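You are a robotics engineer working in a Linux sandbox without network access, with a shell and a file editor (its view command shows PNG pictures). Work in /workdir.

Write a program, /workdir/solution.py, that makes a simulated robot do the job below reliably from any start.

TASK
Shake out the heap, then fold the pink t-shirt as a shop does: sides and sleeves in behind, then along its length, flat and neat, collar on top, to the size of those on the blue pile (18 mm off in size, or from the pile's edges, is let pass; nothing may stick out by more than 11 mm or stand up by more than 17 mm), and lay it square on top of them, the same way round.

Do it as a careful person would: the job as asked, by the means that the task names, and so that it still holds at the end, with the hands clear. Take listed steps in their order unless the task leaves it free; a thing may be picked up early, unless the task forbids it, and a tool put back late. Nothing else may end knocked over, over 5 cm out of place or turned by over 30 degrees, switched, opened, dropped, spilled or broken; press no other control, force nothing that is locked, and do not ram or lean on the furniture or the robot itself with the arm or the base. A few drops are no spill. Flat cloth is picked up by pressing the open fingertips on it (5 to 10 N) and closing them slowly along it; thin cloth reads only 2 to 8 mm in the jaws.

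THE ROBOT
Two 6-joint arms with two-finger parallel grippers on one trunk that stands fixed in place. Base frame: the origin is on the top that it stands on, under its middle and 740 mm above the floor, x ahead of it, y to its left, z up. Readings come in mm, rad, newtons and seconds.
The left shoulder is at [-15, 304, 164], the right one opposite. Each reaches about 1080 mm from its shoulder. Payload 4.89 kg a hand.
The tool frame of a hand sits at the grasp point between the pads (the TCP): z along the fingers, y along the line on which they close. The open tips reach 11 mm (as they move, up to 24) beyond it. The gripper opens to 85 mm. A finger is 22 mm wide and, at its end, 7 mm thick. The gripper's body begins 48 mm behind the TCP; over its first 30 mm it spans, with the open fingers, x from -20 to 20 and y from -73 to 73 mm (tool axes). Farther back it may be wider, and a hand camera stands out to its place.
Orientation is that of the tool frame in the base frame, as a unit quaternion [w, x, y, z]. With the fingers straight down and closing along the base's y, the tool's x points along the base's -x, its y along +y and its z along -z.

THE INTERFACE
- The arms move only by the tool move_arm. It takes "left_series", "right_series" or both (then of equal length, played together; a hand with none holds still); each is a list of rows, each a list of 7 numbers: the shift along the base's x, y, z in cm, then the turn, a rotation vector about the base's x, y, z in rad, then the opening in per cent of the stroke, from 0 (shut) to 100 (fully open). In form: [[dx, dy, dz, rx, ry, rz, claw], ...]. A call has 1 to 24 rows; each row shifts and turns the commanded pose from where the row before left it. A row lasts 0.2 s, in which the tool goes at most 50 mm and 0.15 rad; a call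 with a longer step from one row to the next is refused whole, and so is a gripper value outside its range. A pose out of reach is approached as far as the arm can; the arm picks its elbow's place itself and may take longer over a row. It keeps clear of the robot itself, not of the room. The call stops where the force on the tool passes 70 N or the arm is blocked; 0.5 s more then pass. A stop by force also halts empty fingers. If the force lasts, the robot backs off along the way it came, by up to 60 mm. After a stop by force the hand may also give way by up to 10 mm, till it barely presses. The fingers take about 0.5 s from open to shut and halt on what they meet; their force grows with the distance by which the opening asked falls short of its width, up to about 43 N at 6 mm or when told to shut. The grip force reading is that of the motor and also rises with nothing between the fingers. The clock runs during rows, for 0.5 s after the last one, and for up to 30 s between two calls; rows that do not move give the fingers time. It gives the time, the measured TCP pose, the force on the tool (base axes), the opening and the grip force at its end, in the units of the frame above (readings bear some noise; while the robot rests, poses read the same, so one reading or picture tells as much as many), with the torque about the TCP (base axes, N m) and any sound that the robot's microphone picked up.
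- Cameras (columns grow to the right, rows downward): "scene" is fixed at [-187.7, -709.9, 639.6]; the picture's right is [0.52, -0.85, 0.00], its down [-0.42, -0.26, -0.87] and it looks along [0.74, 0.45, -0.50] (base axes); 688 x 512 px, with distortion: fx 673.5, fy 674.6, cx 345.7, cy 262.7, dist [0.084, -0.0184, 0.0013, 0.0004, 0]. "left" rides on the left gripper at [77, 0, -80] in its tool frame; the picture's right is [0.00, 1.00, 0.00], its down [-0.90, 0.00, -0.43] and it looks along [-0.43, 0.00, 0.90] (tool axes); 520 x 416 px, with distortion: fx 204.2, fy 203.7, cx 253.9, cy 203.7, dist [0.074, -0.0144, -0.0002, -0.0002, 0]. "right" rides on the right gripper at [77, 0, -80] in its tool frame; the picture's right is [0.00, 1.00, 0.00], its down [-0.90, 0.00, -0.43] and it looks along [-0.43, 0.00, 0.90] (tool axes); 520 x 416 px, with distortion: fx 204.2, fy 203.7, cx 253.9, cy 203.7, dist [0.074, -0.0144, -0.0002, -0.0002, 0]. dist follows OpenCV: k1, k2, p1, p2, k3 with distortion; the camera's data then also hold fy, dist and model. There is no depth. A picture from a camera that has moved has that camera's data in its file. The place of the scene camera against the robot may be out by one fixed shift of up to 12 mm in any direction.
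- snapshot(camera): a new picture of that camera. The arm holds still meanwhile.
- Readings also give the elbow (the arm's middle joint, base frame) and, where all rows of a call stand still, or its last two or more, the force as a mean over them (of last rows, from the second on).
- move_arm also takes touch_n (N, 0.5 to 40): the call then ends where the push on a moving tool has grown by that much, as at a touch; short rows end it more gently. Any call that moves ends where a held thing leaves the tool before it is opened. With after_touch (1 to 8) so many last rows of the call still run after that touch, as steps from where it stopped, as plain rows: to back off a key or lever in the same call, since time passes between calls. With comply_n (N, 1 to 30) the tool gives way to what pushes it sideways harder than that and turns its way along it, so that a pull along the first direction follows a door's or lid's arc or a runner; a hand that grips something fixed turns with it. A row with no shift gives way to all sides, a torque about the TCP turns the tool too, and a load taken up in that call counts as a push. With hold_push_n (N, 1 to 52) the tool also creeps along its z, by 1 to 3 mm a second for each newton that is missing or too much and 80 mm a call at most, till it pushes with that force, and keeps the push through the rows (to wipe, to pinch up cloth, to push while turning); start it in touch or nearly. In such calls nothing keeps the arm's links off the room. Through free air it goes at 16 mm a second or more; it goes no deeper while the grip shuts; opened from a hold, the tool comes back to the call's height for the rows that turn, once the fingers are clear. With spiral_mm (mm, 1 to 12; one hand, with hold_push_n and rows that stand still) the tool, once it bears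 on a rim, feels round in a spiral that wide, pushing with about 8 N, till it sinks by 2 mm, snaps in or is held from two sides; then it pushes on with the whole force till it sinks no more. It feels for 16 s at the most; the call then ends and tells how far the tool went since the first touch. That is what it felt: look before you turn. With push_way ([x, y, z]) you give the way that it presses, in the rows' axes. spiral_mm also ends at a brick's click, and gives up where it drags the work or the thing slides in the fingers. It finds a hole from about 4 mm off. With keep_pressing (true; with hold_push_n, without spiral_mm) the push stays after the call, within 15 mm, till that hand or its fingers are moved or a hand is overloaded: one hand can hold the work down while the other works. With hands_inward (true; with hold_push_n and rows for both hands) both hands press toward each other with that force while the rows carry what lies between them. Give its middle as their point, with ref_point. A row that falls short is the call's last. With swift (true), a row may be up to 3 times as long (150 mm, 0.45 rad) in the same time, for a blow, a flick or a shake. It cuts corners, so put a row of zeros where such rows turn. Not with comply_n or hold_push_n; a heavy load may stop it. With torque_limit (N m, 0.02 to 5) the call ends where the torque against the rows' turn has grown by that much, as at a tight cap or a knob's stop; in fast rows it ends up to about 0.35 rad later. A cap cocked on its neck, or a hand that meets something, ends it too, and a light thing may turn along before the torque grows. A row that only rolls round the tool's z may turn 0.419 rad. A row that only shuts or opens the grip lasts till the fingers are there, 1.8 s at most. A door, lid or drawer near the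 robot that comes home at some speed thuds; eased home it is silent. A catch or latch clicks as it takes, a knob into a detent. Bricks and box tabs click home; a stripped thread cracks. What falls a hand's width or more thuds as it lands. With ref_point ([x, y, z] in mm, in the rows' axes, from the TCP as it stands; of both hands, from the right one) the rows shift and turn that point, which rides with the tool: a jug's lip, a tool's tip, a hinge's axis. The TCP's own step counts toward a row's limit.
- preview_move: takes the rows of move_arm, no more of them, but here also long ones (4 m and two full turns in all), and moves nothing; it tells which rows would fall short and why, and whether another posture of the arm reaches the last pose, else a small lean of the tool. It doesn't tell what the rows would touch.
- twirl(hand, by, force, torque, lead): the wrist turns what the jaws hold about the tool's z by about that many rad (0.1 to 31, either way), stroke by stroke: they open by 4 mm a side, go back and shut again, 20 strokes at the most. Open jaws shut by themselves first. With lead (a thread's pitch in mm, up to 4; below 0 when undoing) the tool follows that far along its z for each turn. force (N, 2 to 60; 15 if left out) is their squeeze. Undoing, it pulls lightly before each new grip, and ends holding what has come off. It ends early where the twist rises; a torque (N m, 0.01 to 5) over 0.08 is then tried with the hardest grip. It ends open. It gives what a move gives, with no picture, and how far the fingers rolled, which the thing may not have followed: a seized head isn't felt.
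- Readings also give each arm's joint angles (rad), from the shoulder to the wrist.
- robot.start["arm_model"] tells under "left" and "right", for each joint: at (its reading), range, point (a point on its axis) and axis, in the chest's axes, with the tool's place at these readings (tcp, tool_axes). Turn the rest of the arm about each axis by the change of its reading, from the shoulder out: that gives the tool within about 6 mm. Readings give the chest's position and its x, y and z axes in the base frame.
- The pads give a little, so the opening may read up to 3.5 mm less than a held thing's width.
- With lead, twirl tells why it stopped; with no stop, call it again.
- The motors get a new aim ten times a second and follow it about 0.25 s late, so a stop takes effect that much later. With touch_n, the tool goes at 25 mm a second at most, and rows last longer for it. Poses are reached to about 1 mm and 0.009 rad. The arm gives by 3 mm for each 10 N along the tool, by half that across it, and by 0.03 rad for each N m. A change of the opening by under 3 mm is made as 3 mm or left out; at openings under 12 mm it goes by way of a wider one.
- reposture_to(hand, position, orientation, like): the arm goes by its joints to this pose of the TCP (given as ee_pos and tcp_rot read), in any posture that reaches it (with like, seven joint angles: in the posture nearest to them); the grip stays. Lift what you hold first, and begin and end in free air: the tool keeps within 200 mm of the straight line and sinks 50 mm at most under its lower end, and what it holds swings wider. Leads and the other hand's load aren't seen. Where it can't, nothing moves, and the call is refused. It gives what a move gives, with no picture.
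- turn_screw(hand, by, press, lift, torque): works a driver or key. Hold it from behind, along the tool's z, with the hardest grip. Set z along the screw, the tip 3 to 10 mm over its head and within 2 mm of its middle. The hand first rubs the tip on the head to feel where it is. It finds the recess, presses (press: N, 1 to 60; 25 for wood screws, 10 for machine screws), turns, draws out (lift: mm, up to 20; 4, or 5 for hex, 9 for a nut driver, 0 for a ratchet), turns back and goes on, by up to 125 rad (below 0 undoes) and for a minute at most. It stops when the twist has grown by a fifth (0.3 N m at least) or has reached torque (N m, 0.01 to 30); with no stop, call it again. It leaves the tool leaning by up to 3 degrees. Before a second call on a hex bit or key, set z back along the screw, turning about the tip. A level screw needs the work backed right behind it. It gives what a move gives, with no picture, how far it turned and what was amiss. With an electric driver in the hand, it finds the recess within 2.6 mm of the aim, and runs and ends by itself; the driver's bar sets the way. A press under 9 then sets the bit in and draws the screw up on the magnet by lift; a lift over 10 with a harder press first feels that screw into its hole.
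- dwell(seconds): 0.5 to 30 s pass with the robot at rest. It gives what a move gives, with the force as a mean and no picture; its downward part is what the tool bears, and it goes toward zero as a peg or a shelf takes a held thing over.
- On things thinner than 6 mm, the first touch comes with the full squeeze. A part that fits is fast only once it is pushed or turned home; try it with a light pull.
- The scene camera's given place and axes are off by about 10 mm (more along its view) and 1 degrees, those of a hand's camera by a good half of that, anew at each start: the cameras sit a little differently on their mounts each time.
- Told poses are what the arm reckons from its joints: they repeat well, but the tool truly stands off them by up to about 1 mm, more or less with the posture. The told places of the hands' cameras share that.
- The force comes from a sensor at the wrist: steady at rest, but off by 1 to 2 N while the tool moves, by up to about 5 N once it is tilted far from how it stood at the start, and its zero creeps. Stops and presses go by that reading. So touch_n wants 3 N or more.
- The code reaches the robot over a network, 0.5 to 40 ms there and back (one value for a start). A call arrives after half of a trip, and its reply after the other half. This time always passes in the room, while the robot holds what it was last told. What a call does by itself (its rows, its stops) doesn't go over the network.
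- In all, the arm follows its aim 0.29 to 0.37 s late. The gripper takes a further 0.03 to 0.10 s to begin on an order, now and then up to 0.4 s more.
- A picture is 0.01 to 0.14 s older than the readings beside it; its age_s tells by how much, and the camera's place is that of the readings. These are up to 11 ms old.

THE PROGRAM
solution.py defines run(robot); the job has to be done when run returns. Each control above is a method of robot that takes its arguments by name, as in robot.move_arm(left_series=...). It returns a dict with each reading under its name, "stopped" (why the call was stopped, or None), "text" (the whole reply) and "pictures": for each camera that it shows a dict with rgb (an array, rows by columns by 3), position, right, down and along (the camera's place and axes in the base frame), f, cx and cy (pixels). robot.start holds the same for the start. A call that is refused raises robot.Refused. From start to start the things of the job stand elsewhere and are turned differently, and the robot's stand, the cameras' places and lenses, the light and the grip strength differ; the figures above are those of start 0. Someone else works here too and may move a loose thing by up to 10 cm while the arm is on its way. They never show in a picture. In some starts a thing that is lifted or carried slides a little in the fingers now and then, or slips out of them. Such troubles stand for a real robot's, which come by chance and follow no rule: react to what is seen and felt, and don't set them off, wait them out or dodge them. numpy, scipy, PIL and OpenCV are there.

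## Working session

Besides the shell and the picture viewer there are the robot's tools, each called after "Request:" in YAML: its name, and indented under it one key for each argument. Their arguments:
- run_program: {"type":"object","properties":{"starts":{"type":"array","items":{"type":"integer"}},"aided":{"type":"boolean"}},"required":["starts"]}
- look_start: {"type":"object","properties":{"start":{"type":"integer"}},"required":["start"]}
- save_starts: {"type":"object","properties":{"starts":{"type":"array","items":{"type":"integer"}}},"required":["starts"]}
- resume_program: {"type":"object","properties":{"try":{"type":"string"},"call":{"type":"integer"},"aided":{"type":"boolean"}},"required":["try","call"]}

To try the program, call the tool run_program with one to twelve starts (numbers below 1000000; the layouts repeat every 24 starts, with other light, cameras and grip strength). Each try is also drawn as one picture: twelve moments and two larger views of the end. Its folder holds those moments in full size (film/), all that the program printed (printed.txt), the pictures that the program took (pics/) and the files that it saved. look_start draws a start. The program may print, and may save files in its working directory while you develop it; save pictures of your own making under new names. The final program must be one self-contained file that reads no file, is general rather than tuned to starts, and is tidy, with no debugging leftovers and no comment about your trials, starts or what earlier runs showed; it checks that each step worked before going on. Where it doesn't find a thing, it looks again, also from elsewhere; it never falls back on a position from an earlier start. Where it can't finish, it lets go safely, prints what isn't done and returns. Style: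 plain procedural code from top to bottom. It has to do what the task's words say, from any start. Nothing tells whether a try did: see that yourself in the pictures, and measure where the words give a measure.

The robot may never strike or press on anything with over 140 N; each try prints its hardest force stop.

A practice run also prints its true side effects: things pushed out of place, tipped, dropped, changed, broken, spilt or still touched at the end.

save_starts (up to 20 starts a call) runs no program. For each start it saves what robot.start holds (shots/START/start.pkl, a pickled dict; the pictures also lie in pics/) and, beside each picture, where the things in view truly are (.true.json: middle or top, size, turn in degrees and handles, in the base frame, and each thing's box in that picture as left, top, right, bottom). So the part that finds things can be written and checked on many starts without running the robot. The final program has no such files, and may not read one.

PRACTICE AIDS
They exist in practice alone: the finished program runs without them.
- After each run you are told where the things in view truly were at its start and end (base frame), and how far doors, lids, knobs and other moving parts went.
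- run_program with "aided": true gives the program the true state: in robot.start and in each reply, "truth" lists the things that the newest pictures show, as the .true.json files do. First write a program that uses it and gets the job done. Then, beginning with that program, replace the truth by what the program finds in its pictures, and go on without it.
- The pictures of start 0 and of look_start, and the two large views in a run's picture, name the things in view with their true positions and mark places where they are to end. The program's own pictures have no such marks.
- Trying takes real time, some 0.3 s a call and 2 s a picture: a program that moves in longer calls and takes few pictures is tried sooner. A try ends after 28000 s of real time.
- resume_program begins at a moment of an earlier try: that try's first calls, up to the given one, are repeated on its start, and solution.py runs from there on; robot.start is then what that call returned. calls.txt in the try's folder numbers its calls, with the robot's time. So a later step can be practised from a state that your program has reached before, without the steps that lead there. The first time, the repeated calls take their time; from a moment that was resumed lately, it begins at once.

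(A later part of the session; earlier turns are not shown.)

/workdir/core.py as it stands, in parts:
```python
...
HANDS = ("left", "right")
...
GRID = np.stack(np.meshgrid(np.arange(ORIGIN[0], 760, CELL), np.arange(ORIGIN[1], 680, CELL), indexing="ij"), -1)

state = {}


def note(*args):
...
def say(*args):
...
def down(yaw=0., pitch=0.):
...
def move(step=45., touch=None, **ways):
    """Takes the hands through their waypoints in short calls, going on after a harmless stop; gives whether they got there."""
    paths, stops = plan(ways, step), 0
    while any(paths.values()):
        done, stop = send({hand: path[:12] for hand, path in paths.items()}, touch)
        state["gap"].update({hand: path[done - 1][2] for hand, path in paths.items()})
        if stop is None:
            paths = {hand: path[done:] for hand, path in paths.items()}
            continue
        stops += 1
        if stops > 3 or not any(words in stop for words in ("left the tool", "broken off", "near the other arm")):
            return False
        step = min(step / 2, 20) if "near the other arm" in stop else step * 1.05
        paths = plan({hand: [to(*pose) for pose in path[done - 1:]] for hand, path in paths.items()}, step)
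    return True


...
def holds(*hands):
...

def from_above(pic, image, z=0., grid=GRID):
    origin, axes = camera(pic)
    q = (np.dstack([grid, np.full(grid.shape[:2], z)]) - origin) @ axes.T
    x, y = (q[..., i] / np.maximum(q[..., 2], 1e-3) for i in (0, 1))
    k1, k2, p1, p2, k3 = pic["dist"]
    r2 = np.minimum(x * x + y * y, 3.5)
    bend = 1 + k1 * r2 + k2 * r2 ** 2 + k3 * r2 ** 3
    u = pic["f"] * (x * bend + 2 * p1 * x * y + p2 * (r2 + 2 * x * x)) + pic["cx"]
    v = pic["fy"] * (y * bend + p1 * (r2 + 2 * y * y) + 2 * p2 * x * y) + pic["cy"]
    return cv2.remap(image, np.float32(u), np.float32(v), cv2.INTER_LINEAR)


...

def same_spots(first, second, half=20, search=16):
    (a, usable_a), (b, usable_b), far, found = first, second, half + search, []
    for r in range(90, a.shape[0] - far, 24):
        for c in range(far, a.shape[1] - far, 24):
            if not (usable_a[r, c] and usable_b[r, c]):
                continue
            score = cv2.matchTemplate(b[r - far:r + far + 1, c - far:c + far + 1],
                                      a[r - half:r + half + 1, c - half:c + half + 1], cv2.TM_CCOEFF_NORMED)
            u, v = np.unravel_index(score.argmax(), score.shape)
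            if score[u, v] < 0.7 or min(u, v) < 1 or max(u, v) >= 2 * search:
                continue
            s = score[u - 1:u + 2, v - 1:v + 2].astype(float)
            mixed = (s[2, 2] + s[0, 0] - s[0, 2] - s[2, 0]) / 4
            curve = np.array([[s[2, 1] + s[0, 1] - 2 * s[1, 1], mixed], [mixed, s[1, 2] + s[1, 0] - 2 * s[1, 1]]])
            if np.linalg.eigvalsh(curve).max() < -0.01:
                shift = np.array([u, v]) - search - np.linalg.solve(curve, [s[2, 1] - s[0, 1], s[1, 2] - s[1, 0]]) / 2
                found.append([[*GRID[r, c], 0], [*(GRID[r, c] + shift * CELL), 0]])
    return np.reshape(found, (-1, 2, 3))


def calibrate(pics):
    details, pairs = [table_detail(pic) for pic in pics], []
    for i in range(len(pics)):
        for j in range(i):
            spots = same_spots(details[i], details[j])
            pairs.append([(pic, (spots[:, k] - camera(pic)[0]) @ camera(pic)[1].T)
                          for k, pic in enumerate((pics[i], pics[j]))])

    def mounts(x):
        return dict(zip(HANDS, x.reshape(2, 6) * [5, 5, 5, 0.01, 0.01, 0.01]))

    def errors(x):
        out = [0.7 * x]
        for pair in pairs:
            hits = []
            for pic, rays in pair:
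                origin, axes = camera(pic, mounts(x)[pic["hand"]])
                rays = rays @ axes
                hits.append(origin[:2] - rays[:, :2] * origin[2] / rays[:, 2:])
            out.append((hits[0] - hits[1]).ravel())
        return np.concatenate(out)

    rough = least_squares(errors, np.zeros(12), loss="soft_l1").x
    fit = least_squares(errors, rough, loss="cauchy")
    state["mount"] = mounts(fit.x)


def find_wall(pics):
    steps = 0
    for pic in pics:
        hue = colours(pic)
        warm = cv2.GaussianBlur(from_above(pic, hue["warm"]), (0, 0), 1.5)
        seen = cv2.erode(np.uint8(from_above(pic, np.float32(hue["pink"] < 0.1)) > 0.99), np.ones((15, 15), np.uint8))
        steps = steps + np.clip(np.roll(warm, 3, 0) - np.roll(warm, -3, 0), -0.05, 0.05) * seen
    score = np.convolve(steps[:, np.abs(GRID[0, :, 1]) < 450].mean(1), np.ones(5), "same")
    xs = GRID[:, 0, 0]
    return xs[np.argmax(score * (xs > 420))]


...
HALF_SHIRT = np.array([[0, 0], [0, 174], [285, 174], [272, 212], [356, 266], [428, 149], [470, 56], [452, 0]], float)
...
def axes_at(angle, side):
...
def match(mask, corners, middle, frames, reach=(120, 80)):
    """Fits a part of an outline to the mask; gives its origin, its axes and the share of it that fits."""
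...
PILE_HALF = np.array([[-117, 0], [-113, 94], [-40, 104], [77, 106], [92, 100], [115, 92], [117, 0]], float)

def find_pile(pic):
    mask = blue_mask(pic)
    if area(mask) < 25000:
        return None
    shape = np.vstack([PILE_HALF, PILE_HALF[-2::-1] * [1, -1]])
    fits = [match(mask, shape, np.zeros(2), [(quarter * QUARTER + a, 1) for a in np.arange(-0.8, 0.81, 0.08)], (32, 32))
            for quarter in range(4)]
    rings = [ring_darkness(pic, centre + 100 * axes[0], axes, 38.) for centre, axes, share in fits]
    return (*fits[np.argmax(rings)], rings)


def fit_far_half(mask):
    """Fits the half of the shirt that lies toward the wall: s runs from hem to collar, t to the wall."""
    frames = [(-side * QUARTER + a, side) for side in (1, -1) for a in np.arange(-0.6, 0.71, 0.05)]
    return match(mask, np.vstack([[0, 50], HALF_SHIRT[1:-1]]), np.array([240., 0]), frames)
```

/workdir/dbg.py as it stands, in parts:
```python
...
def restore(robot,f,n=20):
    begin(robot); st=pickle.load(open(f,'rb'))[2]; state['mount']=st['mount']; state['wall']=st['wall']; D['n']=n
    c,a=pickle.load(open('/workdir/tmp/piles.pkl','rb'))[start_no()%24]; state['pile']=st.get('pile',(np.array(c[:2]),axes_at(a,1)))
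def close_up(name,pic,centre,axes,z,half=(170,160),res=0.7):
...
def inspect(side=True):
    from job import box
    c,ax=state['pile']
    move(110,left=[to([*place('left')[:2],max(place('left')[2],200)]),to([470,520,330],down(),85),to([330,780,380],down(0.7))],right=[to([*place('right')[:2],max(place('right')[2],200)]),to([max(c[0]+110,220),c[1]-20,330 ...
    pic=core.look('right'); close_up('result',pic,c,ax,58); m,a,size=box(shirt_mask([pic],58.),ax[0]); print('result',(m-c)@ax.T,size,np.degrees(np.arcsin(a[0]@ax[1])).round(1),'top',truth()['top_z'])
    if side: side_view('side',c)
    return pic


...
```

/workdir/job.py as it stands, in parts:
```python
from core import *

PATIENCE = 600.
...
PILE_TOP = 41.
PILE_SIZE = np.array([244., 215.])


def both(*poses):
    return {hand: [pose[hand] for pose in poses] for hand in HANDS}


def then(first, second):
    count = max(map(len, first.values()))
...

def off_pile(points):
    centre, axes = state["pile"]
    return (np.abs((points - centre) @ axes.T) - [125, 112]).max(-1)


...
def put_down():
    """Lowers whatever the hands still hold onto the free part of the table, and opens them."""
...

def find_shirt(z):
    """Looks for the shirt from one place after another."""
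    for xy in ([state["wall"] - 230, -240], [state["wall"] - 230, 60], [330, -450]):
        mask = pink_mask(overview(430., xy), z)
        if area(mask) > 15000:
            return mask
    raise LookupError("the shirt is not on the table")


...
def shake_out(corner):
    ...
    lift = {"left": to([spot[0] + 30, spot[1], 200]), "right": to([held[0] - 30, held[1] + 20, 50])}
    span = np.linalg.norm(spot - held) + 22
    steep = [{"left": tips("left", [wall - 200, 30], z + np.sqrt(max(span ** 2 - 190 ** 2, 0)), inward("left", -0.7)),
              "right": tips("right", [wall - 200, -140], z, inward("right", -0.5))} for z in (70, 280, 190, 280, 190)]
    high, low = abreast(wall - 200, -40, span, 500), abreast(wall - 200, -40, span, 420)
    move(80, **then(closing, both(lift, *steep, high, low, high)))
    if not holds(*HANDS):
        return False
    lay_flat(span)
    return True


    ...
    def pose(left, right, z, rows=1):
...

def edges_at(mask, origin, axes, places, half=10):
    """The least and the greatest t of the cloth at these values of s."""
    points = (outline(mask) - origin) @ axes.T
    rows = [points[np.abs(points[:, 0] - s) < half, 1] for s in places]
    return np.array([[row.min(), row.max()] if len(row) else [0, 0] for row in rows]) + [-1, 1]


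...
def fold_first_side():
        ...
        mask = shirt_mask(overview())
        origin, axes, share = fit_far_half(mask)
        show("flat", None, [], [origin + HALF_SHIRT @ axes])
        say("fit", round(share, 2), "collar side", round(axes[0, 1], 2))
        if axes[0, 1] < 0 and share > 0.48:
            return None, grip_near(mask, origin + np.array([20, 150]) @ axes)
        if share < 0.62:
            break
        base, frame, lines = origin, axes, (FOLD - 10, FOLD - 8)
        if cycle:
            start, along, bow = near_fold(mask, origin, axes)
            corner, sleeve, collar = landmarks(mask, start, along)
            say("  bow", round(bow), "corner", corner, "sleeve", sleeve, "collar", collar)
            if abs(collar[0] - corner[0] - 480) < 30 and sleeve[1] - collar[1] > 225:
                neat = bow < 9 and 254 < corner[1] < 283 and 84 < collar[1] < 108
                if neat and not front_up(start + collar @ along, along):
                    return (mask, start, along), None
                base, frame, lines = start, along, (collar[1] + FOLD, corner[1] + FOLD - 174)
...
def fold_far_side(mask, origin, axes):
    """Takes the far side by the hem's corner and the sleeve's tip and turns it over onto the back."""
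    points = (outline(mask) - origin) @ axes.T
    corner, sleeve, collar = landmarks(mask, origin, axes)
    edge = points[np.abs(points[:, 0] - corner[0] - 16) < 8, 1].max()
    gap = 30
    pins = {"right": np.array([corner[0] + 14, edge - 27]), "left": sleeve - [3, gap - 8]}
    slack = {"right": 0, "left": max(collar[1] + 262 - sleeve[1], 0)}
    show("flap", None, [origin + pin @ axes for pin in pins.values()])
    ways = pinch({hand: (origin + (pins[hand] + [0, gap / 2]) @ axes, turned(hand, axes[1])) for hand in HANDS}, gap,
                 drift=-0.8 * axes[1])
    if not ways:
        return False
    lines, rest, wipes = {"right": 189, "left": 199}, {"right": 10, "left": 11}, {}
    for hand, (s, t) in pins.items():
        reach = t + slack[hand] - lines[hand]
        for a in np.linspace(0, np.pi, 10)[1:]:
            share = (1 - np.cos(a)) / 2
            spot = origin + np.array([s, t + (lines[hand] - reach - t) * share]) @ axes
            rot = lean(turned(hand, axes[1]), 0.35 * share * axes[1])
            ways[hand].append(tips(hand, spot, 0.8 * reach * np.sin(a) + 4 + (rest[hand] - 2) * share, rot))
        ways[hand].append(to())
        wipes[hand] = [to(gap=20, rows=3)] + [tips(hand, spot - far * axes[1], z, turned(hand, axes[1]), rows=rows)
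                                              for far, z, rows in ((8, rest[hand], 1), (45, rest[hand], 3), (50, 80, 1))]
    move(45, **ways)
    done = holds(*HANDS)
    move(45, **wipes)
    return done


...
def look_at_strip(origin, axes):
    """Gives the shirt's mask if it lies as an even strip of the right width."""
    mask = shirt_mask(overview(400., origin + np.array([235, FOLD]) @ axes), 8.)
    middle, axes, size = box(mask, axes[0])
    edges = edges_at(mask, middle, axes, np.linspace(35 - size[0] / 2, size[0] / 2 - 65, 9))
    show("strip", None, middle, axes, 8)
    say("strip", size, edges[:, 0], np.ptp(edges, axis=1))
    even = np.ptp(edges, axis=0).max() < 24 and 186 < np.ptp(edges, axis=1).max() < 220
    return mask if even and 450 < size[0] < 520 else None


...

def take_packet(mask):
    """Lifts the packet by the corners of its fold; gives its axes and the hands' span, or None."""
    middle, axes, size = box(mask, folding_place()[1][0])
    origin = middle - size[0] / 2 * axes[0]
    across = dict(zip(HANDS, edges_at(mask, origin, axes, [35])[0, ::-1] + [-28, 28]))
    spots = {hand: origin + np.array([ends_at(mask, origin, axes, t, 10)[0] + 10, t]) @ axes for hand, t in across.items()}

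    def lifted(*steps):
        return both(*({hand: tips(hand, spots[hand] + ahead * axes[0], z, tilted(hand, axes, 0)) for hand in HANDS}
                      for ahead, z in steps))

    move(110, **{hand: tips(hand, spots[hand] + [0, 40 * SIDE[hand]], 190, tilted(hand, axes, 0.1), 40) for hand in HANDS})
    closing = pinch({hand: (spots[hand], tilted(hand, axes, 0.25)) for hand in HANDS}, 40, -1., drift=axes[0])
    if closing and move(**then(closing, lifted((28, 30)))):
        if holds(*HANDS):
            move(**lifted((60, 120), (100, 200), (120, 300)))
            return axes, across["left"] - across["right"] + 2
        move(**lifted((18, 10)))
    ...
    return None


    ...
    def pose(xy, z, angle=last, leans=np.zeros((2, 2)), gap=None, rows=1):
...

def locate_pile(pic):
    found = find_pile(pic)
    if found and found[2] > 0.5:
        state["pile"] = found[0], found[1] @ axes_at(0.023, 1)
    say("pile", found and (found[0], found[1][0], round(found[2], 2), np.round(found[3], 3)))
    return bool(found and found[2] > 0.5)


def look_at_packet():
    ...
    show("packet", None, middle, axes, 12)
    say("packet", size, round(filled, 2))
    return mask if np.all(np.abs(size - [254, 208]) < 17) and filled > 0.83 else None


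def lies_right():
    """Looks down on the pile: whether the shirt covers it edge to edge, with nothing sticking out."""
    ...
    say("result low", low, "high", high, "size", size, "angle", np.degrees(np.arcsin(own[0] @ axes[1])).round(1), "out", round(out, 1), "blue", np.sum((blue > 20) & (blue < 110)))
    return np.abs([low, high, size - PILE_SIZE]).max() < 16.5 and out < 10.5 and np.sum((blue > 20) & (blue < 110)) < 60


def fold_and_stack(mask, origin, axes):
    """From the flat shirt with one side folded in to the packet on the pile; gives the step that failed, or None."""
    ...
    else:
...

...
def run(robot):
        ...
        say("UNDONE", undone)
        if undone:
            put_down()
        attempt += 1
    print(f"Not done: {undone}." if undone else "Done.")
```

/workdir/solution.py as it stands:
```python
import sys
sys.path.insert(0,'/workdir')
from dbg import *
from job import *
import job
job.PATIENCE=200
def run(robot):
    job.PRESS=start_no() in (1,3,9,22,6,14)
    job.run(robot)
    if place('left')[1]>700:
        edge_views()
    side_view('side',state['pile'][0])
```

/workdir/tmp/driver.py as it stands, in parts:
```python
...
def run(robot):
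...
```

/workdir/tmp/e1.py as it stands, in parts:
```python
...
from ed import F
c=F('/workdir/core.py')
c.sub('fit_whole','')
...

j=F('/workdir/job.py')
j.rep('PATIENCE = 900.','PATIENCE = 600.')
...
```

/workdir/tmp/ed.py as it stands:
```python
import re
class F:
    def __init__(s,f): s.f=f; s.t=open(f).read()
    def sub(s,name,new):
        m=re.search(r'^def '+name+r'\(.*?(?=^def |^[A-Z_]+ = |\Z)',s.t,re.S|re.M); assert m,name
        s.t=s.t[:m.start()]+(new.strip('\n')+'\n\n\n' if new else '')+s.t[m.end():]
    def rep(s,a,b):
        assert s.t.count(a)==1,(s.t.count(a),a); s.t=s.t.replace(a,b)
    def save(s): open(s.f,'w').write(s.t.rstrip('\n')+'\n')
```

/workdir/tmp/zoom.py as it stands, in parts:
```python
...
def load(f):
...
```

```bash
cd /workdir; sed -i 's/shirt_mask(\[pic\]/shirt_mask(pic/' dbg.py; cat > tmp/e2.py <<'E'
import sys,re; sys.path.insert(0,'/workdir/tmp')
from ed import F
def doc(f,name,text):
    m=re.search(r'^def '+name+r'\(.*\):\n',f.t,re.M); assert m,name
    assert not f.t[m.end():].startswith('    """'),name
    f.t=f.t[:m.end()]+'    """'+text+'"""\n'+f.t[m.end():]
def head(f,name,text):
    f.rep('def '+name+'(','# '+text+'\n\ndef '+name+'(')
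c=F('/workdir/core.py')
c.t='''"""Shakes out the pink t-shirt, folds it as a shop does and lays it square on the blue pile.

Lengths are in mm and angles in rad. Pictures are redrawn from above on GRID, in the base frame.
On the shirt, s runs from the hem to the collar and t across it; "near" is the robot's side, "far" the wall's.
"""
'''+c.t
half=re.search(r'^HALF_SHIRT = .*\n\n\n',c.t,re.M).group(0); c.rep(half,'')
pile=re.search(r'^PILE_HALF = .*\n\n\n',c.t,re.M).group(0); c.rep(pile,'')
c.rep('''
state = {}
''','''# Half the outline of a spread shirt, from the middle of its hem, and of a folded one, about its middle.
'''+half.rstrip()+'\n'+pile.rstrip()+'''
PILE_SIZE = np.array([244., 215.])
PILE_TOP = 41.
FOLD = 103.  # from the shirt's middle line to each side's fold
PATIENCE = 600.  # no new attempt begins after so many seconds

state = {}
''')
head(c,'unit','Moving the hands')
head(c,'look','Seeing')
doc(c,'inward','The tool pointing down, with its camera on the outer side.')
doc(c,'to','A waypoint: the TCP, the orientation, the opening and the least number of rows; None keeps what was.')
doc(c,'plan','Cuts the waypoints of each hand into equally many poses, one for each row.')
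doc(c,'camera',"The place and axes of the picture's camera, put right by the calibration.")
doc(c,'from_above','Redraws the image as it lies on the plane at height z.')
doc(c,'same_spots',"Pairs of places at which two pictures show the same grain of the table.")
doc(c,'calibrate',"Finds how the hands' cameras sit on their mounts, by making the table's grain agree between pictures.")
doc(c,'find_wall',"The x at which the table ends at the wall.")
doc(c,'rim','Evenly spaced points along an outline, with their outward normals.')
doc(c,'survey','Takes pictures of the whole table, and calibrates the cameras and finds the wall from them.')
doc(c,'find_pile',"The pile's middle and axes, the first one toward its collars, or None.")
c.rep('''    return (*fits[np.argmax(rings)], rings)''','''    centre, axes, share = fits[np.argmax(rings)]
    return (centre, axes @ axes_at(0.023, 1)) if share > 0.5 else None''')
c.rep('Fits the half of the shirt that lies toward the wall: s runs from hem to collar, t to the wall.','Fits the half of the shirt that lies toward the wall.')
c.rep('''            return False
        step = min(''','''            print("A move fell short:", *[line for line in stop.splitlines() if "stopped in" in line or "out of reach" in line])
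            return False
        step = min(''')
# begin and survey belong to the job's first step
m=re.search(r'^def begin\(.*?(?=^def match)',c.t,re.S|re.M); first=m.group(0); c.rep(first,'')
c.save()

j=F('/workdir/job.py')
j.t=re.sub(r'PATIENCE = .*?(?=def both)','\n',j.t,flags=re.S)
head(j,'both','Small moves that the steps share')
doc(j,'both','Turns a row of two-hand poses into a way for each hand.')
doc(j,'then','Joins two sets of ways.')
doc(j,'off_pile',"How far these points lie outside the pile's edges.")
doc(j,'far_end','A place just inside the end of the cloth that is farthest from the origin.')
doc(j,'stretch','Draws the hands apart till the cloth is taut; gives their distance.')
doc(j,'lay_flat','x') if False else None
m1=re.search(r'^def locate_pile\(.*?(?=^def )',j.t,re.S|re.M).group(0); j.rep(m1,'')
m2=re.search(r'^def find_pile_anywhere\(.*?(?=^def )',j.t,re.S|re.M).group(0); j.rep(m2,'')
j.rep('def find_shirt(','# Finding the things\n\n'+first+'''def locate_pile(pic):
    found = find_pile(pic)
    if found:
        state["pile"] = found
    return found is not None


'''+m2+'def find_shirt(')
head(j,'far_end','Shaking out')
head(j,'edges_at','Folding')
head(j,'pat','Laying it on the pile') if False else None
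m3=re.search(r'^def pat\(.*?(?=^def )',j.t,re.S|re.M).group(0); j.rep(m3,'')
m4=re.search(r'^def look_at_packet\(.*?(?=^def )',j.t,re.S|re.M).group(0); j.rep(m4,'')
j.rep('def take_packet(',m4+'# Stacking\n\ndef take_packet(')
j.rep('def lies_right(',m3+'def lies_right(')
head(j,'fold_and_stack','The whole job')
j.rep('''    if not ways:
        return False
    lines, rest''','''    if not ways:
        return
    lines, rest''')
j.rep('''    move(45, **ways)
    done = holds(*HANDS)
    move(45, **wipes)
    return done
''','''    move(**ways)
    move(**wipes)
''')
j.rep('''    say("strip", size, edges[:, 0], np.ptp(edges, axis=1))
''','''    say("strip", size, edges[:, 0], np.ptp(edges, axis=1))
    print(f"With both sides in, the shirt measures {size[0]:.0f} by {size[1]:.0f} mm.")
''')
j.rep('''    say("packet", size, round(filled, 2))
''','''    print(f"Folded along its length, it measures {size[0]:.0f} by {size[1]:.0f} mm.")
''')
j.rep('''    return np.abs([low, high, size - PILE_SIZE]).max() < 16.5 and out < 10.5 and np.sum((blue > 20) & (blue < 110)) < 60
''','''    off = np.abs([low, high]).max()
    print(f"On the pile it measures {size[0]:.0f} by {size[1]:.0f} mm, is {off:.0f} mm off the edges and sticks out by {out:.0f} mm.")
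    pile_whole = np.sum((blue > 20) & (blue < 110)) < 60
    return pile_whole and max(off, *np.abs(size - PILE_SIZE)) < 16.5 and out < 10.5
''')
j.rep('''        if undone:
            put_down()
''','''        if undone:
            print(f"This attempt failed at {undone}.")
            put_down()
''')
j.rep('''        base, frame, lines = origin, axes, (FOLD - 10, FOLD - 8)
''','''        base, frame, lines = origin, axes, (FOLD - 10, FOLD - 8)
''')
j.save()
E
python3 tmp/e2.py
cat > tmp/build.py <<'E'
import re,sys
t=open('/workdir/core.py').read()+'\n\n'+open('/workdir/job.py').read().replace('from core import *\n','').lstrip('\n')
for n in('note','show','snap','say'):
    t=re.sub(r'^def '+n+r'\(.*?\n\n\n','',t,flags=re.S|re.M,count=1)
t=''.join(l for l in t.splitlines(True) if not re.match(r'\s*(show|note|say|snap)\(',l))
open(sys.argv[1],'w').write(t)
E
python3 tmp/build.py tmp/built.py; python3 -m pyflakes tmp/built.py 2>&1 | head; python3 -c "import sys; sys.path.insert(0,'tmp'); import built"; wc tmp/built.py; awk 'length>135' tmp/built.py | wc -l; sed -n '440,700p' tmp/built.py
```

```text
python3.13: No module named pyflakes
 1028  6650 48113 tmp/built.py
0
    frames = [(-side * QUARTER + a, side) for side in (1, -1) for a in np.arange(-0.6, 0.71, 0.05)]
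    return match(mask, np.vstack([[0, 50], HALF_SHIRT[1:-1]]), np.array([240., 0]), frames)


# Small moves that the steps share

def both(*poses):
    """Turns a row of two-hand poses into a way for each hand."""
    return {hand: [pose[hand] for pose in poses] for hand in HANDS}


def then(first, second):
    """Joins two sets of ways."""
    count = max(map(len, first.values()))
    return {hand: first.get(hand, [to()] * count) + second[hand] for hand in HANDS}


def turned(hand, way):
    """The tool pointing down, closing along this way, with its camera on the outer side."""
    return Rot.from_rotvec([0, 0, np.arctan2(way[1], way[0])]) * inward(hand)


def abreast(x, y, span, z, rows=1):
    return {hand: tips(hand, [x, y + SIDE[hand] * span / 2], z, inward(hand), rows=rows) for hand in HANDS}


def off_pile(points):
    """How far these points lie outside the pile's edges."""
    centre, axes = state["pile"]
    return (np.abs((points - centre) @ axes.T) - [125, 112]).max(-1)


def let_go(shift, gap=30.):
    move(60, **{hand: [to(gap=gap, rows=3), to(place(hand) + [*shift, 70])] for hand in HANDS})


def put_down():
    """Lowers whatever the hands still hold onto the free part of the table, and opens them."""
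    if any(state["gap"][hand] < 1 and holds(hand) and place(hand)[2] > 70 for hand in HANDS):
        span = np.clip(np.linalg.norm(place("left") - place("right")), 190, 420)
        height = np.clip(max(place(hand)[2] for hand in HANDS), 200, 420)
        move(60, **both(*(abreast(state["wall"] - 200, -120, span, z) for z in (height, 60))))
    let_go([0, 0], 50)


def look_down(hand, xy, height):
    """The waypoint from which the hand's camera looks straight down from this place."""
    rot = down(0, 0.44)
    return to(np.array([*xy, height]) - rot.apply([77, 0, -80]), rot, 85)


def overview(z=470., xy=None):
    xy = [state["wall"] - 230, -70] if xy is None else xy
    move(110, left=[to([*place("left")[:2], max(170, place("left")[2])]), to([400, 400, 350], down(), 85)],
         right=[to([*place("right")[:2], max(170, place("right")[2])]), to([*xy, z], down(0, 0.2), 85), to()])
    return look("right")


# Finding the things

def begin(robot):
    state.update(robot=robot, wall=np.inf, mount={hand: np.zeros(6) for hand in HANDS})
    take_stock()
    state["gap"] = {hand: 85. if state["reply"][hand + "_width"] > 18 else 0. for hand in HANDS}


def survey():
    """Takes pictures of the whole table, and calibrates the cameras and finds the wall from them."""
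    pics = []
    for left, right in (
            (to([400, 330, 420], inward("left", 0.2), 85), to([400, -180, 540], down(0, 0.25), 85)),
            (to([400, 180, 540], down(0, 0.25)), to([400, -330, 420], inward("right", 0.2))),
            (to([290, 170, 260], down(0, 0.4)), to([400, -220, 260], down(-0.6, 0.1))),
            (to([400, 150, 240], down(0.6, 0.1)), to([380, -330, 330], down(0, 0.44)))):
        move(110, left=[left, to()], right=[right, to()])
        pics += [look(hand) for hand in HANDS]
    calibrate(pics)
    state["wall"] = find_wall(pics)
    return pics


def locate_pile(pic):
    found = find_pile(pic)
    if found:
        state["pile"] = found
    return found is not None


def find_pile_anywhere(pics):
    """Looks for the pile in the survey's pictures, then from other places."""
    if any(locate_pile(pics[k]) for k in (4, 2, 6, 0, 1)):
        return True
    for xy in ([300, 300], [300, 60], [400, 200]):
        move(110, left=[look_down("left", xy, 430), to()], right=to([380, -420, 330], inward("right")))
        if locate_pile(look("left")):
            return True
    return False


def find_shirt(z):
    """Looks for the shirt from one place after another."""
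    for xy in ([state["wall"] - 230, -240], [state["wall"] - 230, 60], [330, -450]):
        mask = pink_mask(overview(430., xy), z)
        if area(mask) > 15000:
            return mask
    raise LookupError("the shirt is not on the table")


# Shaking out

def far_end(mask, origin):
    """A place just inside the end of the cloth that is farthest from the origin."""
    points = GRID[mask]
    end = points[np.argmax(np.linalg.norm(points - origin, axis=1))]
    return end - 16 * unit(end - points[np.linalg.norm(points - end, axis=1) < 45].mean(0))


def draw_line(hand, closing, length):
    """Lifts and shakes the shirt, draws it out on the table and gives the place of its trailing end."""
    side, other, top, x = SIDE[hand], OTHER[hand], min(650, length + 90), min(480, state["wall"] - 140)
    high, low = to([x - 20, side * 20, top], inward(hand, -0.8)), to([x - 20, side * 20, top - 90])
    move(**{hand: closing, other: to(gap=60)})
    move(80, **{hand: [to([*place(hand)[:2], 120]), high],
                other: [to([*place(other)[:2], max(130, place(other)[2])]), to([x - 20, -side * 400, 330], inward(other), 85)]})
    if not holds(hand):
        return None
    move(100, **{hand: [low, high, low, high, to(rows=2)]})
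    move(75, **{hand: [to([x, -side * 20, top - 70]), to([x, side * (length * 0.45 - 20), top * 0.42], inward(hand, -0.4)),
                       to([x, side * (length - 60), 50], inward(hand))],
                other: [to(), to(), to([x, -side * 150, 380])]})
    pic = look(other)
    end = far_end(shirt_mask(pic, 8.), place(hand)[:2])
    return end if holds(hand) else None


def grip_near(mask, spot):
    """The place on the cloth, clear of the pile's edges, that is nearest to this spot."""
    points = GRID[(depth_inside(mask) > 10) & (np.abs(off_pile(GRID)) > 35)]
    return points[np.argmin(np.linalg.norm(points - spot, axis=1))] if len(points) else spot


def find_corner(spot, attempt):
    """Draws the shirt out by this spot, else by its middle or one of its ends, so that a corner trails; gives that corner's place."""
    heaped, length = state["heaped"], 560
    if spot is None:
        mask = find_shirt(50. if heaped else 10.)
        middle = GRID[mask].mean(0)
        spot = far_end(mask, middle + [0, 40 if attempt % 2 else -40])
        if heaped or off_pile(spot) < 10:
            spot, length = middle, 340 if heaped else 420
        spot = spot if heaped else grip_near(mask, spot)
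    rot = eased("right", np.array([*spot, 20.]), inward("right"), 85)
    move(100, right=tips("right", spot, 180, rot, 85), left=to([420, 560, 330], inward("left")))
    if heaped:
        move(100, right=tips("right", spot, 22, rot))
        closing = {"right": [to(gap=gap) for gap in (68, 51, 34, 17, 0, 0, 0, 0)]}
    else:
        closing = pinch({"right": (spot, rot)}, base=PILE_TOP * (off_pile(spot) < 0))
    corner = closing and draw_line("right", closing["right"], length)
    state["heaped"] = heaped and corner is None and attempt < 2
    return corner


def stretch(most):
    """Draws the hands apart till the cloth is taut; gives their distance."""
    move(right=to(place("right") - [0, most, 0], rows=most // 5), touch=3.)
    return place("left")[1] - place("right")[1]


def shake_out(corner):
    """From one corner to the opposite one, from there to one side of the shirt, which is shaken and laid flat."""
    wall = state["wall"]
    closing = pinch({"left": (corner, inward("left"))}, 55)
    end = closing and draw_line("left", closing["left"], 560)
    closing = end is not None and pinch({"right": (end, inward("right"))}, 55)
    if not closing:
        return False
    span, x = np.linalg.norm(place("left")[:2] - end), max(215, wall - 380)
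    move(80, **then(closing, both(abreast(400, -50, span, 230), abreast(x + 60, -50, span, 420), abreast(x + 60, -50, span, 340),
                                  abreast(x + 60, -50, span, 420), abreast(x, -50, span, 420, 3))))
    if not holds(*HANDS):
        return False
    move(60, **both(abreast(x, -50, span, 320), abreast((x + wall - 75) / 2, -50, span, 150), abreast(wall - 75, -50, span, 17)))
    move(90, left=[to(gap=50, rows=2), to(place("left") + [-20, 0, 80]), to([wall - 210, 60, 440], down(0, 0.2), 85), to()])
    pic, held = look("left"), place("right")[:2]
    mask = shirt_mask(pic)
    edge = outline(mask)
    apex = edge[np.argmin(edge @ [1, 0.5])]
    edge = edge[(np.linalg.norm(edge - held, axis=1) < 405) & (np.linalg.norm(edge - apex, axis=1) < 165)
                & (off_pile(edge) > 10) & (edge[:, 1] > held[1] + 120)]
    if not len(edge):
        return False
    spot = edge[np.argmax(edge @ [-1, 1])]
    spot = spot + 14 * unit(GRID[mask][np.linalg.norm(GRID[mask] - spot, axis=1) < 40].mean(0) - spot)
    closing = pinch({"left": (spot, turned("left", (spot - held)[::-1] * [1, -1]))}, 45)
    if not closing:
        return False
    lift = {"left": to([spot[0] + 30, spot[1], 200]), "right": to([held[0] - 30, held[1] + 20, 50])}
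    span = np.linalg.norm(spot - held) + 22
    steep = [{"left": tips("left", [wall - 200, 30], z + np.sqrt(max(span ** 2 - 190 ** 2, 0)), inward("left", -0.7)),
              "right": tips("right", [wall - 200, -140], z, inward("right", -0.5))} for z in (70, 280, 190, 280, 190)]
    high, low = abreast(wall - 200, -40, span, 500), abreast(wall - 200, -40, span, 420)
    move(80, **then(closing, both(lift, *steep, high, low, high)))
    if not holds(*HANDS):
        return False
    lay_flat(span)
    return True


def folding_place():
    """Where the middle of the hem is to lie, and the shirt's axes there."""
    axes = axes_at(QUARTER + 0.25, -1)
    origin = np.array([0.62 * state["wall"] - 15, -355.])
    while origin[1] > -470 and off_pile(origin + np.array([[480, -FOLD], [505, -80], [505, 0], [505, 80]]) @ axes).min() < 0:
        origin[1] -= 5
    return origin, axes


def lay_flat(span):
    """Lays the hanging shirt down from the wall toward the robot."""
    origin, axes = folding_place()
    ends = {hand: origin + np.array([224 + SIDE[hand] * span / 2, -FOLD]) @ axes for hand in HANDS}
    room = {hand: (state["wall"] - 28 - ends[hand][0]) / axes[1, 0] for hand in HANDS}

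    def pose(left, right, z, rows=1):
        spots = {"left": ends["left"] + left * axes[1], "right": ends["right"] + right * axes[1]}
        middle, along = (spots["left"] + spots["right"]) / 2, unit(spots["left"] - spots["right"])
        return {hand: tips(hand, middle + SIDE[hand] * span / 2 * along, z, turned(hand, along[::-1] * [1, -1]), rows=rows)
                for hand in HANDS}

    move(50, **both(pose(room["left"], room["right"], 420), pose(room["left"], room["right"], 378, 3),
                    pose(260, min(room["right"], 290), 275), pose(130, 150, 130), pose(38, 45, 35), pose(0, 0, 12, 2)))
    let_go(15 * axes[1])


# Folding

def edges_at(mask, origin, axes, places, half=10):
    """The least and the greatest t of the cloth at these values of s."""
    points = (outline(mask) - origin) @ axes.T
    rows = [points[np.abs(points[:, 0] - s) < half, 1] for s in places]
    return np.array([[row.min(), row.max()] if len(row) else [0, 0] for row in rows]) + [-1, 1]


def ends_at(mask, origin, axes, t, half=4):
    """The least and the greatest s of the cloth at this value of t."""
    return edges_at(mask, origin, axes[::-1], [t], half)[0]


def hang_by_fold_line(spots, axes):
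    """Lifts the shirt by the fold line of its far side and lays it down turned over, with that side folded in."""
    closing = pinch({hand: (spot, turned(hand, axes[1])) for hand, spot in zip(HANDS, spots)}, 34)
    if not closing:
        return False
    x, y = state["wall"] - 200, spots[:, 1].mean() / 2
    lift = {hand: to([spot[0] - 30, spot[1], 150]) for hand, spot in zip(HANDS, spots)}
    move(80, **then(closing, both(lift, abreast(x, y, 410, 430), abreast(x, y, 410, 370), abreast(x, y, 410, 430))))
    if not holds(*HANDS):
        return False
    span = stretch(50)
    lay_flat(span - 10)
```

```bash
cd /workdir; python3 - <<'E'
import sys; sys.path.insert(0,'/workdir/tmp')
from ed import F
c=F('/workdir/core.py')
c.rep('''        stops += 1
        if stops > 3''','''        if touch:
            break
        stops += 1
        if stops > 3''')
c.save()
E
python3 tmp/build.py tmp/built.py
cat > tmp/mock.py <<'E'
import sys,glob,pickle,time,numpy as np
sys.path.insert(0,'/workdir/tmp'); import built
from scipy.spatial.transform import Rotation as Rot
class R:
    class Refused(Exception): pass
    def __init__(s,d):
        s.p=[pickle.load(open(f,'rb'))[0] for f in sorted(glob.glob(d+'/p*.pkl'))]; s.t=0; s.calls=0
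        s.pose={'left':[np.array([557.,-64,307]),built.down(),85.],'right':[np.array([471.,-649,270]),built.down(),85.]}
    def reply(s):
        o={'time':s.t,'stopped':None,'text':''}
        for h,(p,r,g) in s.pose.items():
            q=r.as_quat(); o.update({h+'_ee_pos':p.tolist(),h+'_tcp_rot':[q[3],*q[:3]],h+'_width':max(g,3.),h+'_contact_force':[0,0,7. if p[2]<35 else 0]})
        return o
    def dwell(s,seconds): s.t+=seconds; return s.reply()
    def preview_move(s,**k):
        assert len({len(v) for v in k.values()})==1; return {'text':'every row is in reach'}
    def move_arm(s,swift=False,touch_n=None,**k):
        assert len({len(v) for v in k.values()})==1
        for name,rows in k.items():
            P=s.pose[name[:-7]]; assert 1<=len(rows)<=24
            for r in rows:
                assert np.linalg.norm(r[:3])<=(15 if swift else 5) and np.linalg.norm(r[3:6])<=(0.45 if swift else 0.15),r
                P[0]=P[0]+10*np.array(r[:3]); P[1]=Rot.from_rotvec(r[3:6])*P[1]; P[2]=r[6]*.85
        s.t+=0.2*len(rows)+0.5; s.calls+=1
        if '-v' in sys.argv: print(round(s.t,1),len(rows),{h:(P[0].round(),round(P[2])) for h,P in s.pose.items()})
        return s.reply()
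    def snapshot(s,camera):
        p=s.p.pop(0); assert p['hand']==camera,(camera,len(s.p)); return {'pictures':{camera:p}}
for d in sys.argv[1:]:
    if d=='-v': continue
    r=R(d); t=time.time(); built.run(r); print(d,r.t,r.calls,len(r.p),time.time()-t)
E
python3 tmp/mock.py runs/050_start17 runs/050_start16
```

```text
With both sides in, the shirt measures 498 by 203 mm.
Folded along its length, it measures 244 by 208 mm.
On the pile it measures 251 by 218 mm, is 4 mm off the edges and sticks out by 5 mm.
Done.
runs/050_start17 183.90000000000006 98 4 3.1990227699279785
With both sides in, the shirt measures 496 by 204 mm.
Folded along its length, it measures 244 by 208 mm.
On the pile it measures 254 by 218 mm, is 7 mm off the edges and sticks out by 3 mm.
Done.
runs/050_start16 184.30000000000007 98 4 3.0727601051330566
```

```bash
cd /workdir; cp core.py tmp/core_v8.py; cp job.py tmp/job_v8.py; cp tmp/built.py solution.py
```

```text
(no output)
```

Request:
run_program:
  starts: [25,33,38,46,27,31]

```text
start 25: the program ran to its end; ended at 523 s after 283 calls; force stops 0; side effects: shirt is still touched; picture: runs/051_start25/film.png
truly, at the start (base frame, mm): pink t-shirt middle [393.0, -245.0, 35.0], its own corners (two of the hem, then the upper outer ends) [[313.0, -244.0, 2.0], [388.0, -223.0, 1.0], [414.0, -343.0, 1.0], [330.0, -175.0, 3.0]], the middle of its top edge [488.0, -294.0, 2.0], 17% lying open
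truly, at the end (base frame, mm): pink t-shirt middle [200.0, 233.0, 52.0], its own corners (two of the hem, then the upper outer ends) [[329.0, 283.0, 49.0], [313.0, 127.0, 44.0], [251.0, 279.0, 63.0], [224.0, 182.0, 49.0]], the middle of its top edge [316.0, 204.0, 46.0], 28% lying open; folded blue t-shirt middle [205.0, 218.0, 31.0], turned -105.0 degrees; folded blue t-shirt middle [215.0, 218.0, 10.0], turned -108.0 degrees
This attempt failed at shaking out the shirt.
This attempt failed at shaking out the shirt.
A move fell short: stopped in row 2 (right hand): the arm was blocked; the commanded pose is now the measured one
This attempt failed at shaking out the shirt.
This attempt failed at shaking out the shirt.
A move fell short: stopped in row 2 (right hand): the arm was blocked; the commanded pose is now the measured one
This attempt failed at shaking out the shirt.
This attempt failed at shaking out the shirt.
This attempt failed at shaking out the shirt.
With both sides in, the shirt measures 492 by 199 mm.
Folded along its length, it measures 252 by 199 mm.
On the pile it measures 246 by 221 mm, is 12 mm off the edges and sticks out by 10 mm.
Done.

start 33: the program ran to its end; ended at 243 s after 142 calls; force stops 0; side effects: none; picture: runs/051_start33/film.png
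truly, at the start (base frame, mm): pink t-shirt middle [299.0, -353.0, 35.0], its own corners (two of the hem, then the upper outer ends) [[220.0, -335.0, 2.0], [298.0, -330.0, 1.0], [297.0, -453.0, 1.0], [252.0, -271.0, 3.0]], the middle of its top edge [380.0, -421.0, 2.0], 18% lying open
truly, at the end (base frame, mm): pink t-shirt middle [78.0, 193.0, 51.0], its own corners (two of the hem, then the upper outer ends) [[190.0, 274.0, 51.0], [223.0, 178.0, 50.0], [86.0, 259.0, 58.0], [100.0, 126.0, 53.0]], the middle of its top edge [194.0, 220.0, 49.0], 27% lying open; folded blue t-shirt middle [98.0, 199.0, 31.0], turned -77.0 degrees; folded blue t-shirt middle [108.0, 211.0, 10.0], turned -80.0 degrees
With both sides in, the shirt measures 491 by 198 mm.
Folded along its length, it measures 260 by 204 mm.
A move fell short: left hand out of reach, approached as far as the arm can: row 4 (row 4: the arm would meet the robot's body; short by 7.0 mm and 0.017 rad)
On the pile it measures 248 by 213 mm, is 8 mm off the edges and sticks out by 6 mm.
Done.

start 38: the program ran to its end; ended at 255 s after 135 calls; force stops 0; side effects: none; picture: runs/051_start38/film.png
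truly, at the start (base frame, mm): pink t-shirt middle [416.0, -316.0, 35.0], its own corners (two of the hem, then the upper outer ends) [[335.0, -315.0, 2.0], [410.0, -294.0, 1.0], [436.0, -414.0, 1.0], [352.0, -246.0, 3.0]], the middle of its top edge [510.0, -365.0, 2.0], 17% lying open; folded blue t-shirt middle [212.0, 79.0, 31.0], turned -80.0 degrees; folded blue t-shirt middle [223.0, 92.0, 10.0], turned -82.0 degrees
truly, at the end (base frame, mm): pink t-shirt middle [200.0, 89.0, 52.0], its own corners (two of the hem, then the upper outer ends) [[304.0, 195.0, 48.0], [329.0, 69.0, 49.0], [239.0, 145.0, 59.0], [246.0, 60.0, 50.0]], the middle of its top edge [314.0, 128.0, 46.0], 28% lying open; folded blue t-shirt middle [207.0, 87.0, 31.0], turned -77.0 degrees; folded blue t-shirt middle [223.0, 94.0, 10.0], turned -82.0 degrees
With both sides in, the shirt measures 496 by 205 mm.
Folded along its length, it measures 251 by 210 mm.
On the pile it measures 252 by 222 mm, is 13 mm off the edges and sticks out by 4 mm.
Done.

start 46: the program ran to its end; ended at 243 s after 145 calls; force stops 0; side effects: none; picture: runs/051_start46/film.png
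truly, at the start (base frame, mm): pink t-shirt middle [318.0, -286.0, 35.0], its own corners (two of the hem, then the upper outer ends) [[238.0, -272.0, 2.0], [316.0, -263.0, 1.0], [323.0, -386.0, 1.0], [266.0, -206.0, 3.0]], the middle of its top edge [404.0, -348.0, 2.0], 17% lying open
truly, at the end (base frame, mm): pink t-shirt middle [82.0, 204.0, 51.0], its own corners (two of the hem, then the upper outer ends) [[205.0, 259.0, 49.0], [222.0, 148.0, 47.0], [109.0, 264.0, 55.0], [111.0, 151.0, 51.0]], the middle of its top edge [201.0, 212.0, 49.0], 28% lying open; folded blue t-shirt middle [96.0, 204.0, 31.0], turned -87.0 degrees; folded blue t-shirt middle [105.0, 210.0, 10.0], turned -90.0 degrees
With both sides in, the shirt measures 497 by 203 mm.
Folded along its length, it measures 256 by 208 mm.
On the pile it measures 251 by 220 mm, is 7 mm off the edges and sticks out by 10 mm.
Done.

start 27: the program ran to its end; ended at 238 s after 143 calls; force stops 0; side effects: none; picture: runs/051_start27/film.png
truly, at the start (base frame, mm): pink t-shirt middle [364.0, -376.0, 35.0], its own corners (two of the hem, then the upper outer ends) [[287.0, -352.0, 2.0], [365.0, -353.0, 1.0], [355.0, -476.0, 1.0], [324.0, -290.0, 3.0]], the middle of its top edge [441.0, -450.0, 2.0], 17% lying open
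truly, at the end (base frame, mm): pink t-shirt middle [119.0, 185.0, 51.0], its own corners (two of the hem, then the upper outer ends) [[240.0, 246.0, 50.0], [242.0, 113.0, 47.0], [174.0, 229.0, 54.0], [143.0, 152.0, 46.0]], the middle of its top edge [240.0, 190.0, 47.0], 29% lying open; folded blue t-shirt middle [122.0, 183.0, 31.0], turned -92.0 degrees; folded blue t-shirt middle [131.0, 185.0, 10.0], turned -94.0 degrees
With both sides in, the shirt measures 494 by 207 mm.
Folded along its length, it measures 248 by 215 mm.
On the pile it measures 250 by 228 mm, is 12 mm off the edges and sticks out by 4 mm.
Done.

start 31: the program ran to its end; ended at 248 s after 146 calls; force stops 0; side effects: none; picture: runs/051_start31/film.png
truly, at the start (base frame, mm): pink t-shirt middle [367.0, -318.0, 35.0], its own corners (two of the hem, then the upper outer ends) [[286.0, -323.0, 2.0], [359.0, -296.0, 1.0], [394.0, -414.0, 1.0], [298.0, -252.0, 3.0]], the middle of its top edge [464.0, -359.0, 2.0], 17% lying open; folded blue t-shirt middle [201.0, 205.0, 31.0], turned -101.0 degrees
truly, at the end (base frame, mm): pink t-shirt middle [183.0, 215.0, 51.0], its own corners (two of the hem, then the upper outer ends) [[310.0, 242.0, 50.0], [300.0, 132.0, 43.0], [225.0, 265.0, 56.0], [205.0, 167.0, 50.0]], the middle of its top edge [295.0, 181.0, 49.0], 27% lying open; folded blue t-shirt middle [203.0, 204.0, 31.0], turned -101.0 degrees; folded blue t-shirt middle [211.0, 201.0, 10.0], turned -104.0 degrees
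With both sides in, the shirt measures 493 by 202 mm.
Folded along its length, it measures 253 by 208 mm.
On the pile it measures 246 by 224 mm, is 11 mm off the edges and sticks out by 5 mm.
Done.
```

```bash
cd /workdir; ls runs/051_start25 runs/051_start25/film; ls runs/051_start25/pics | wc -l
```

```text
runs/051_start25:
calls.txt
film
film.png
pics
printed.txt
solution.py

runs/051_start25/film:
00_0s.png
01_25s.png
02_63s.png
03_81s.png
04_111s.png
05_143s.png
06_180s.png
07_236s.png
08_300s.png
09_357s.png
10_444s.png
11_523s.png
84
```

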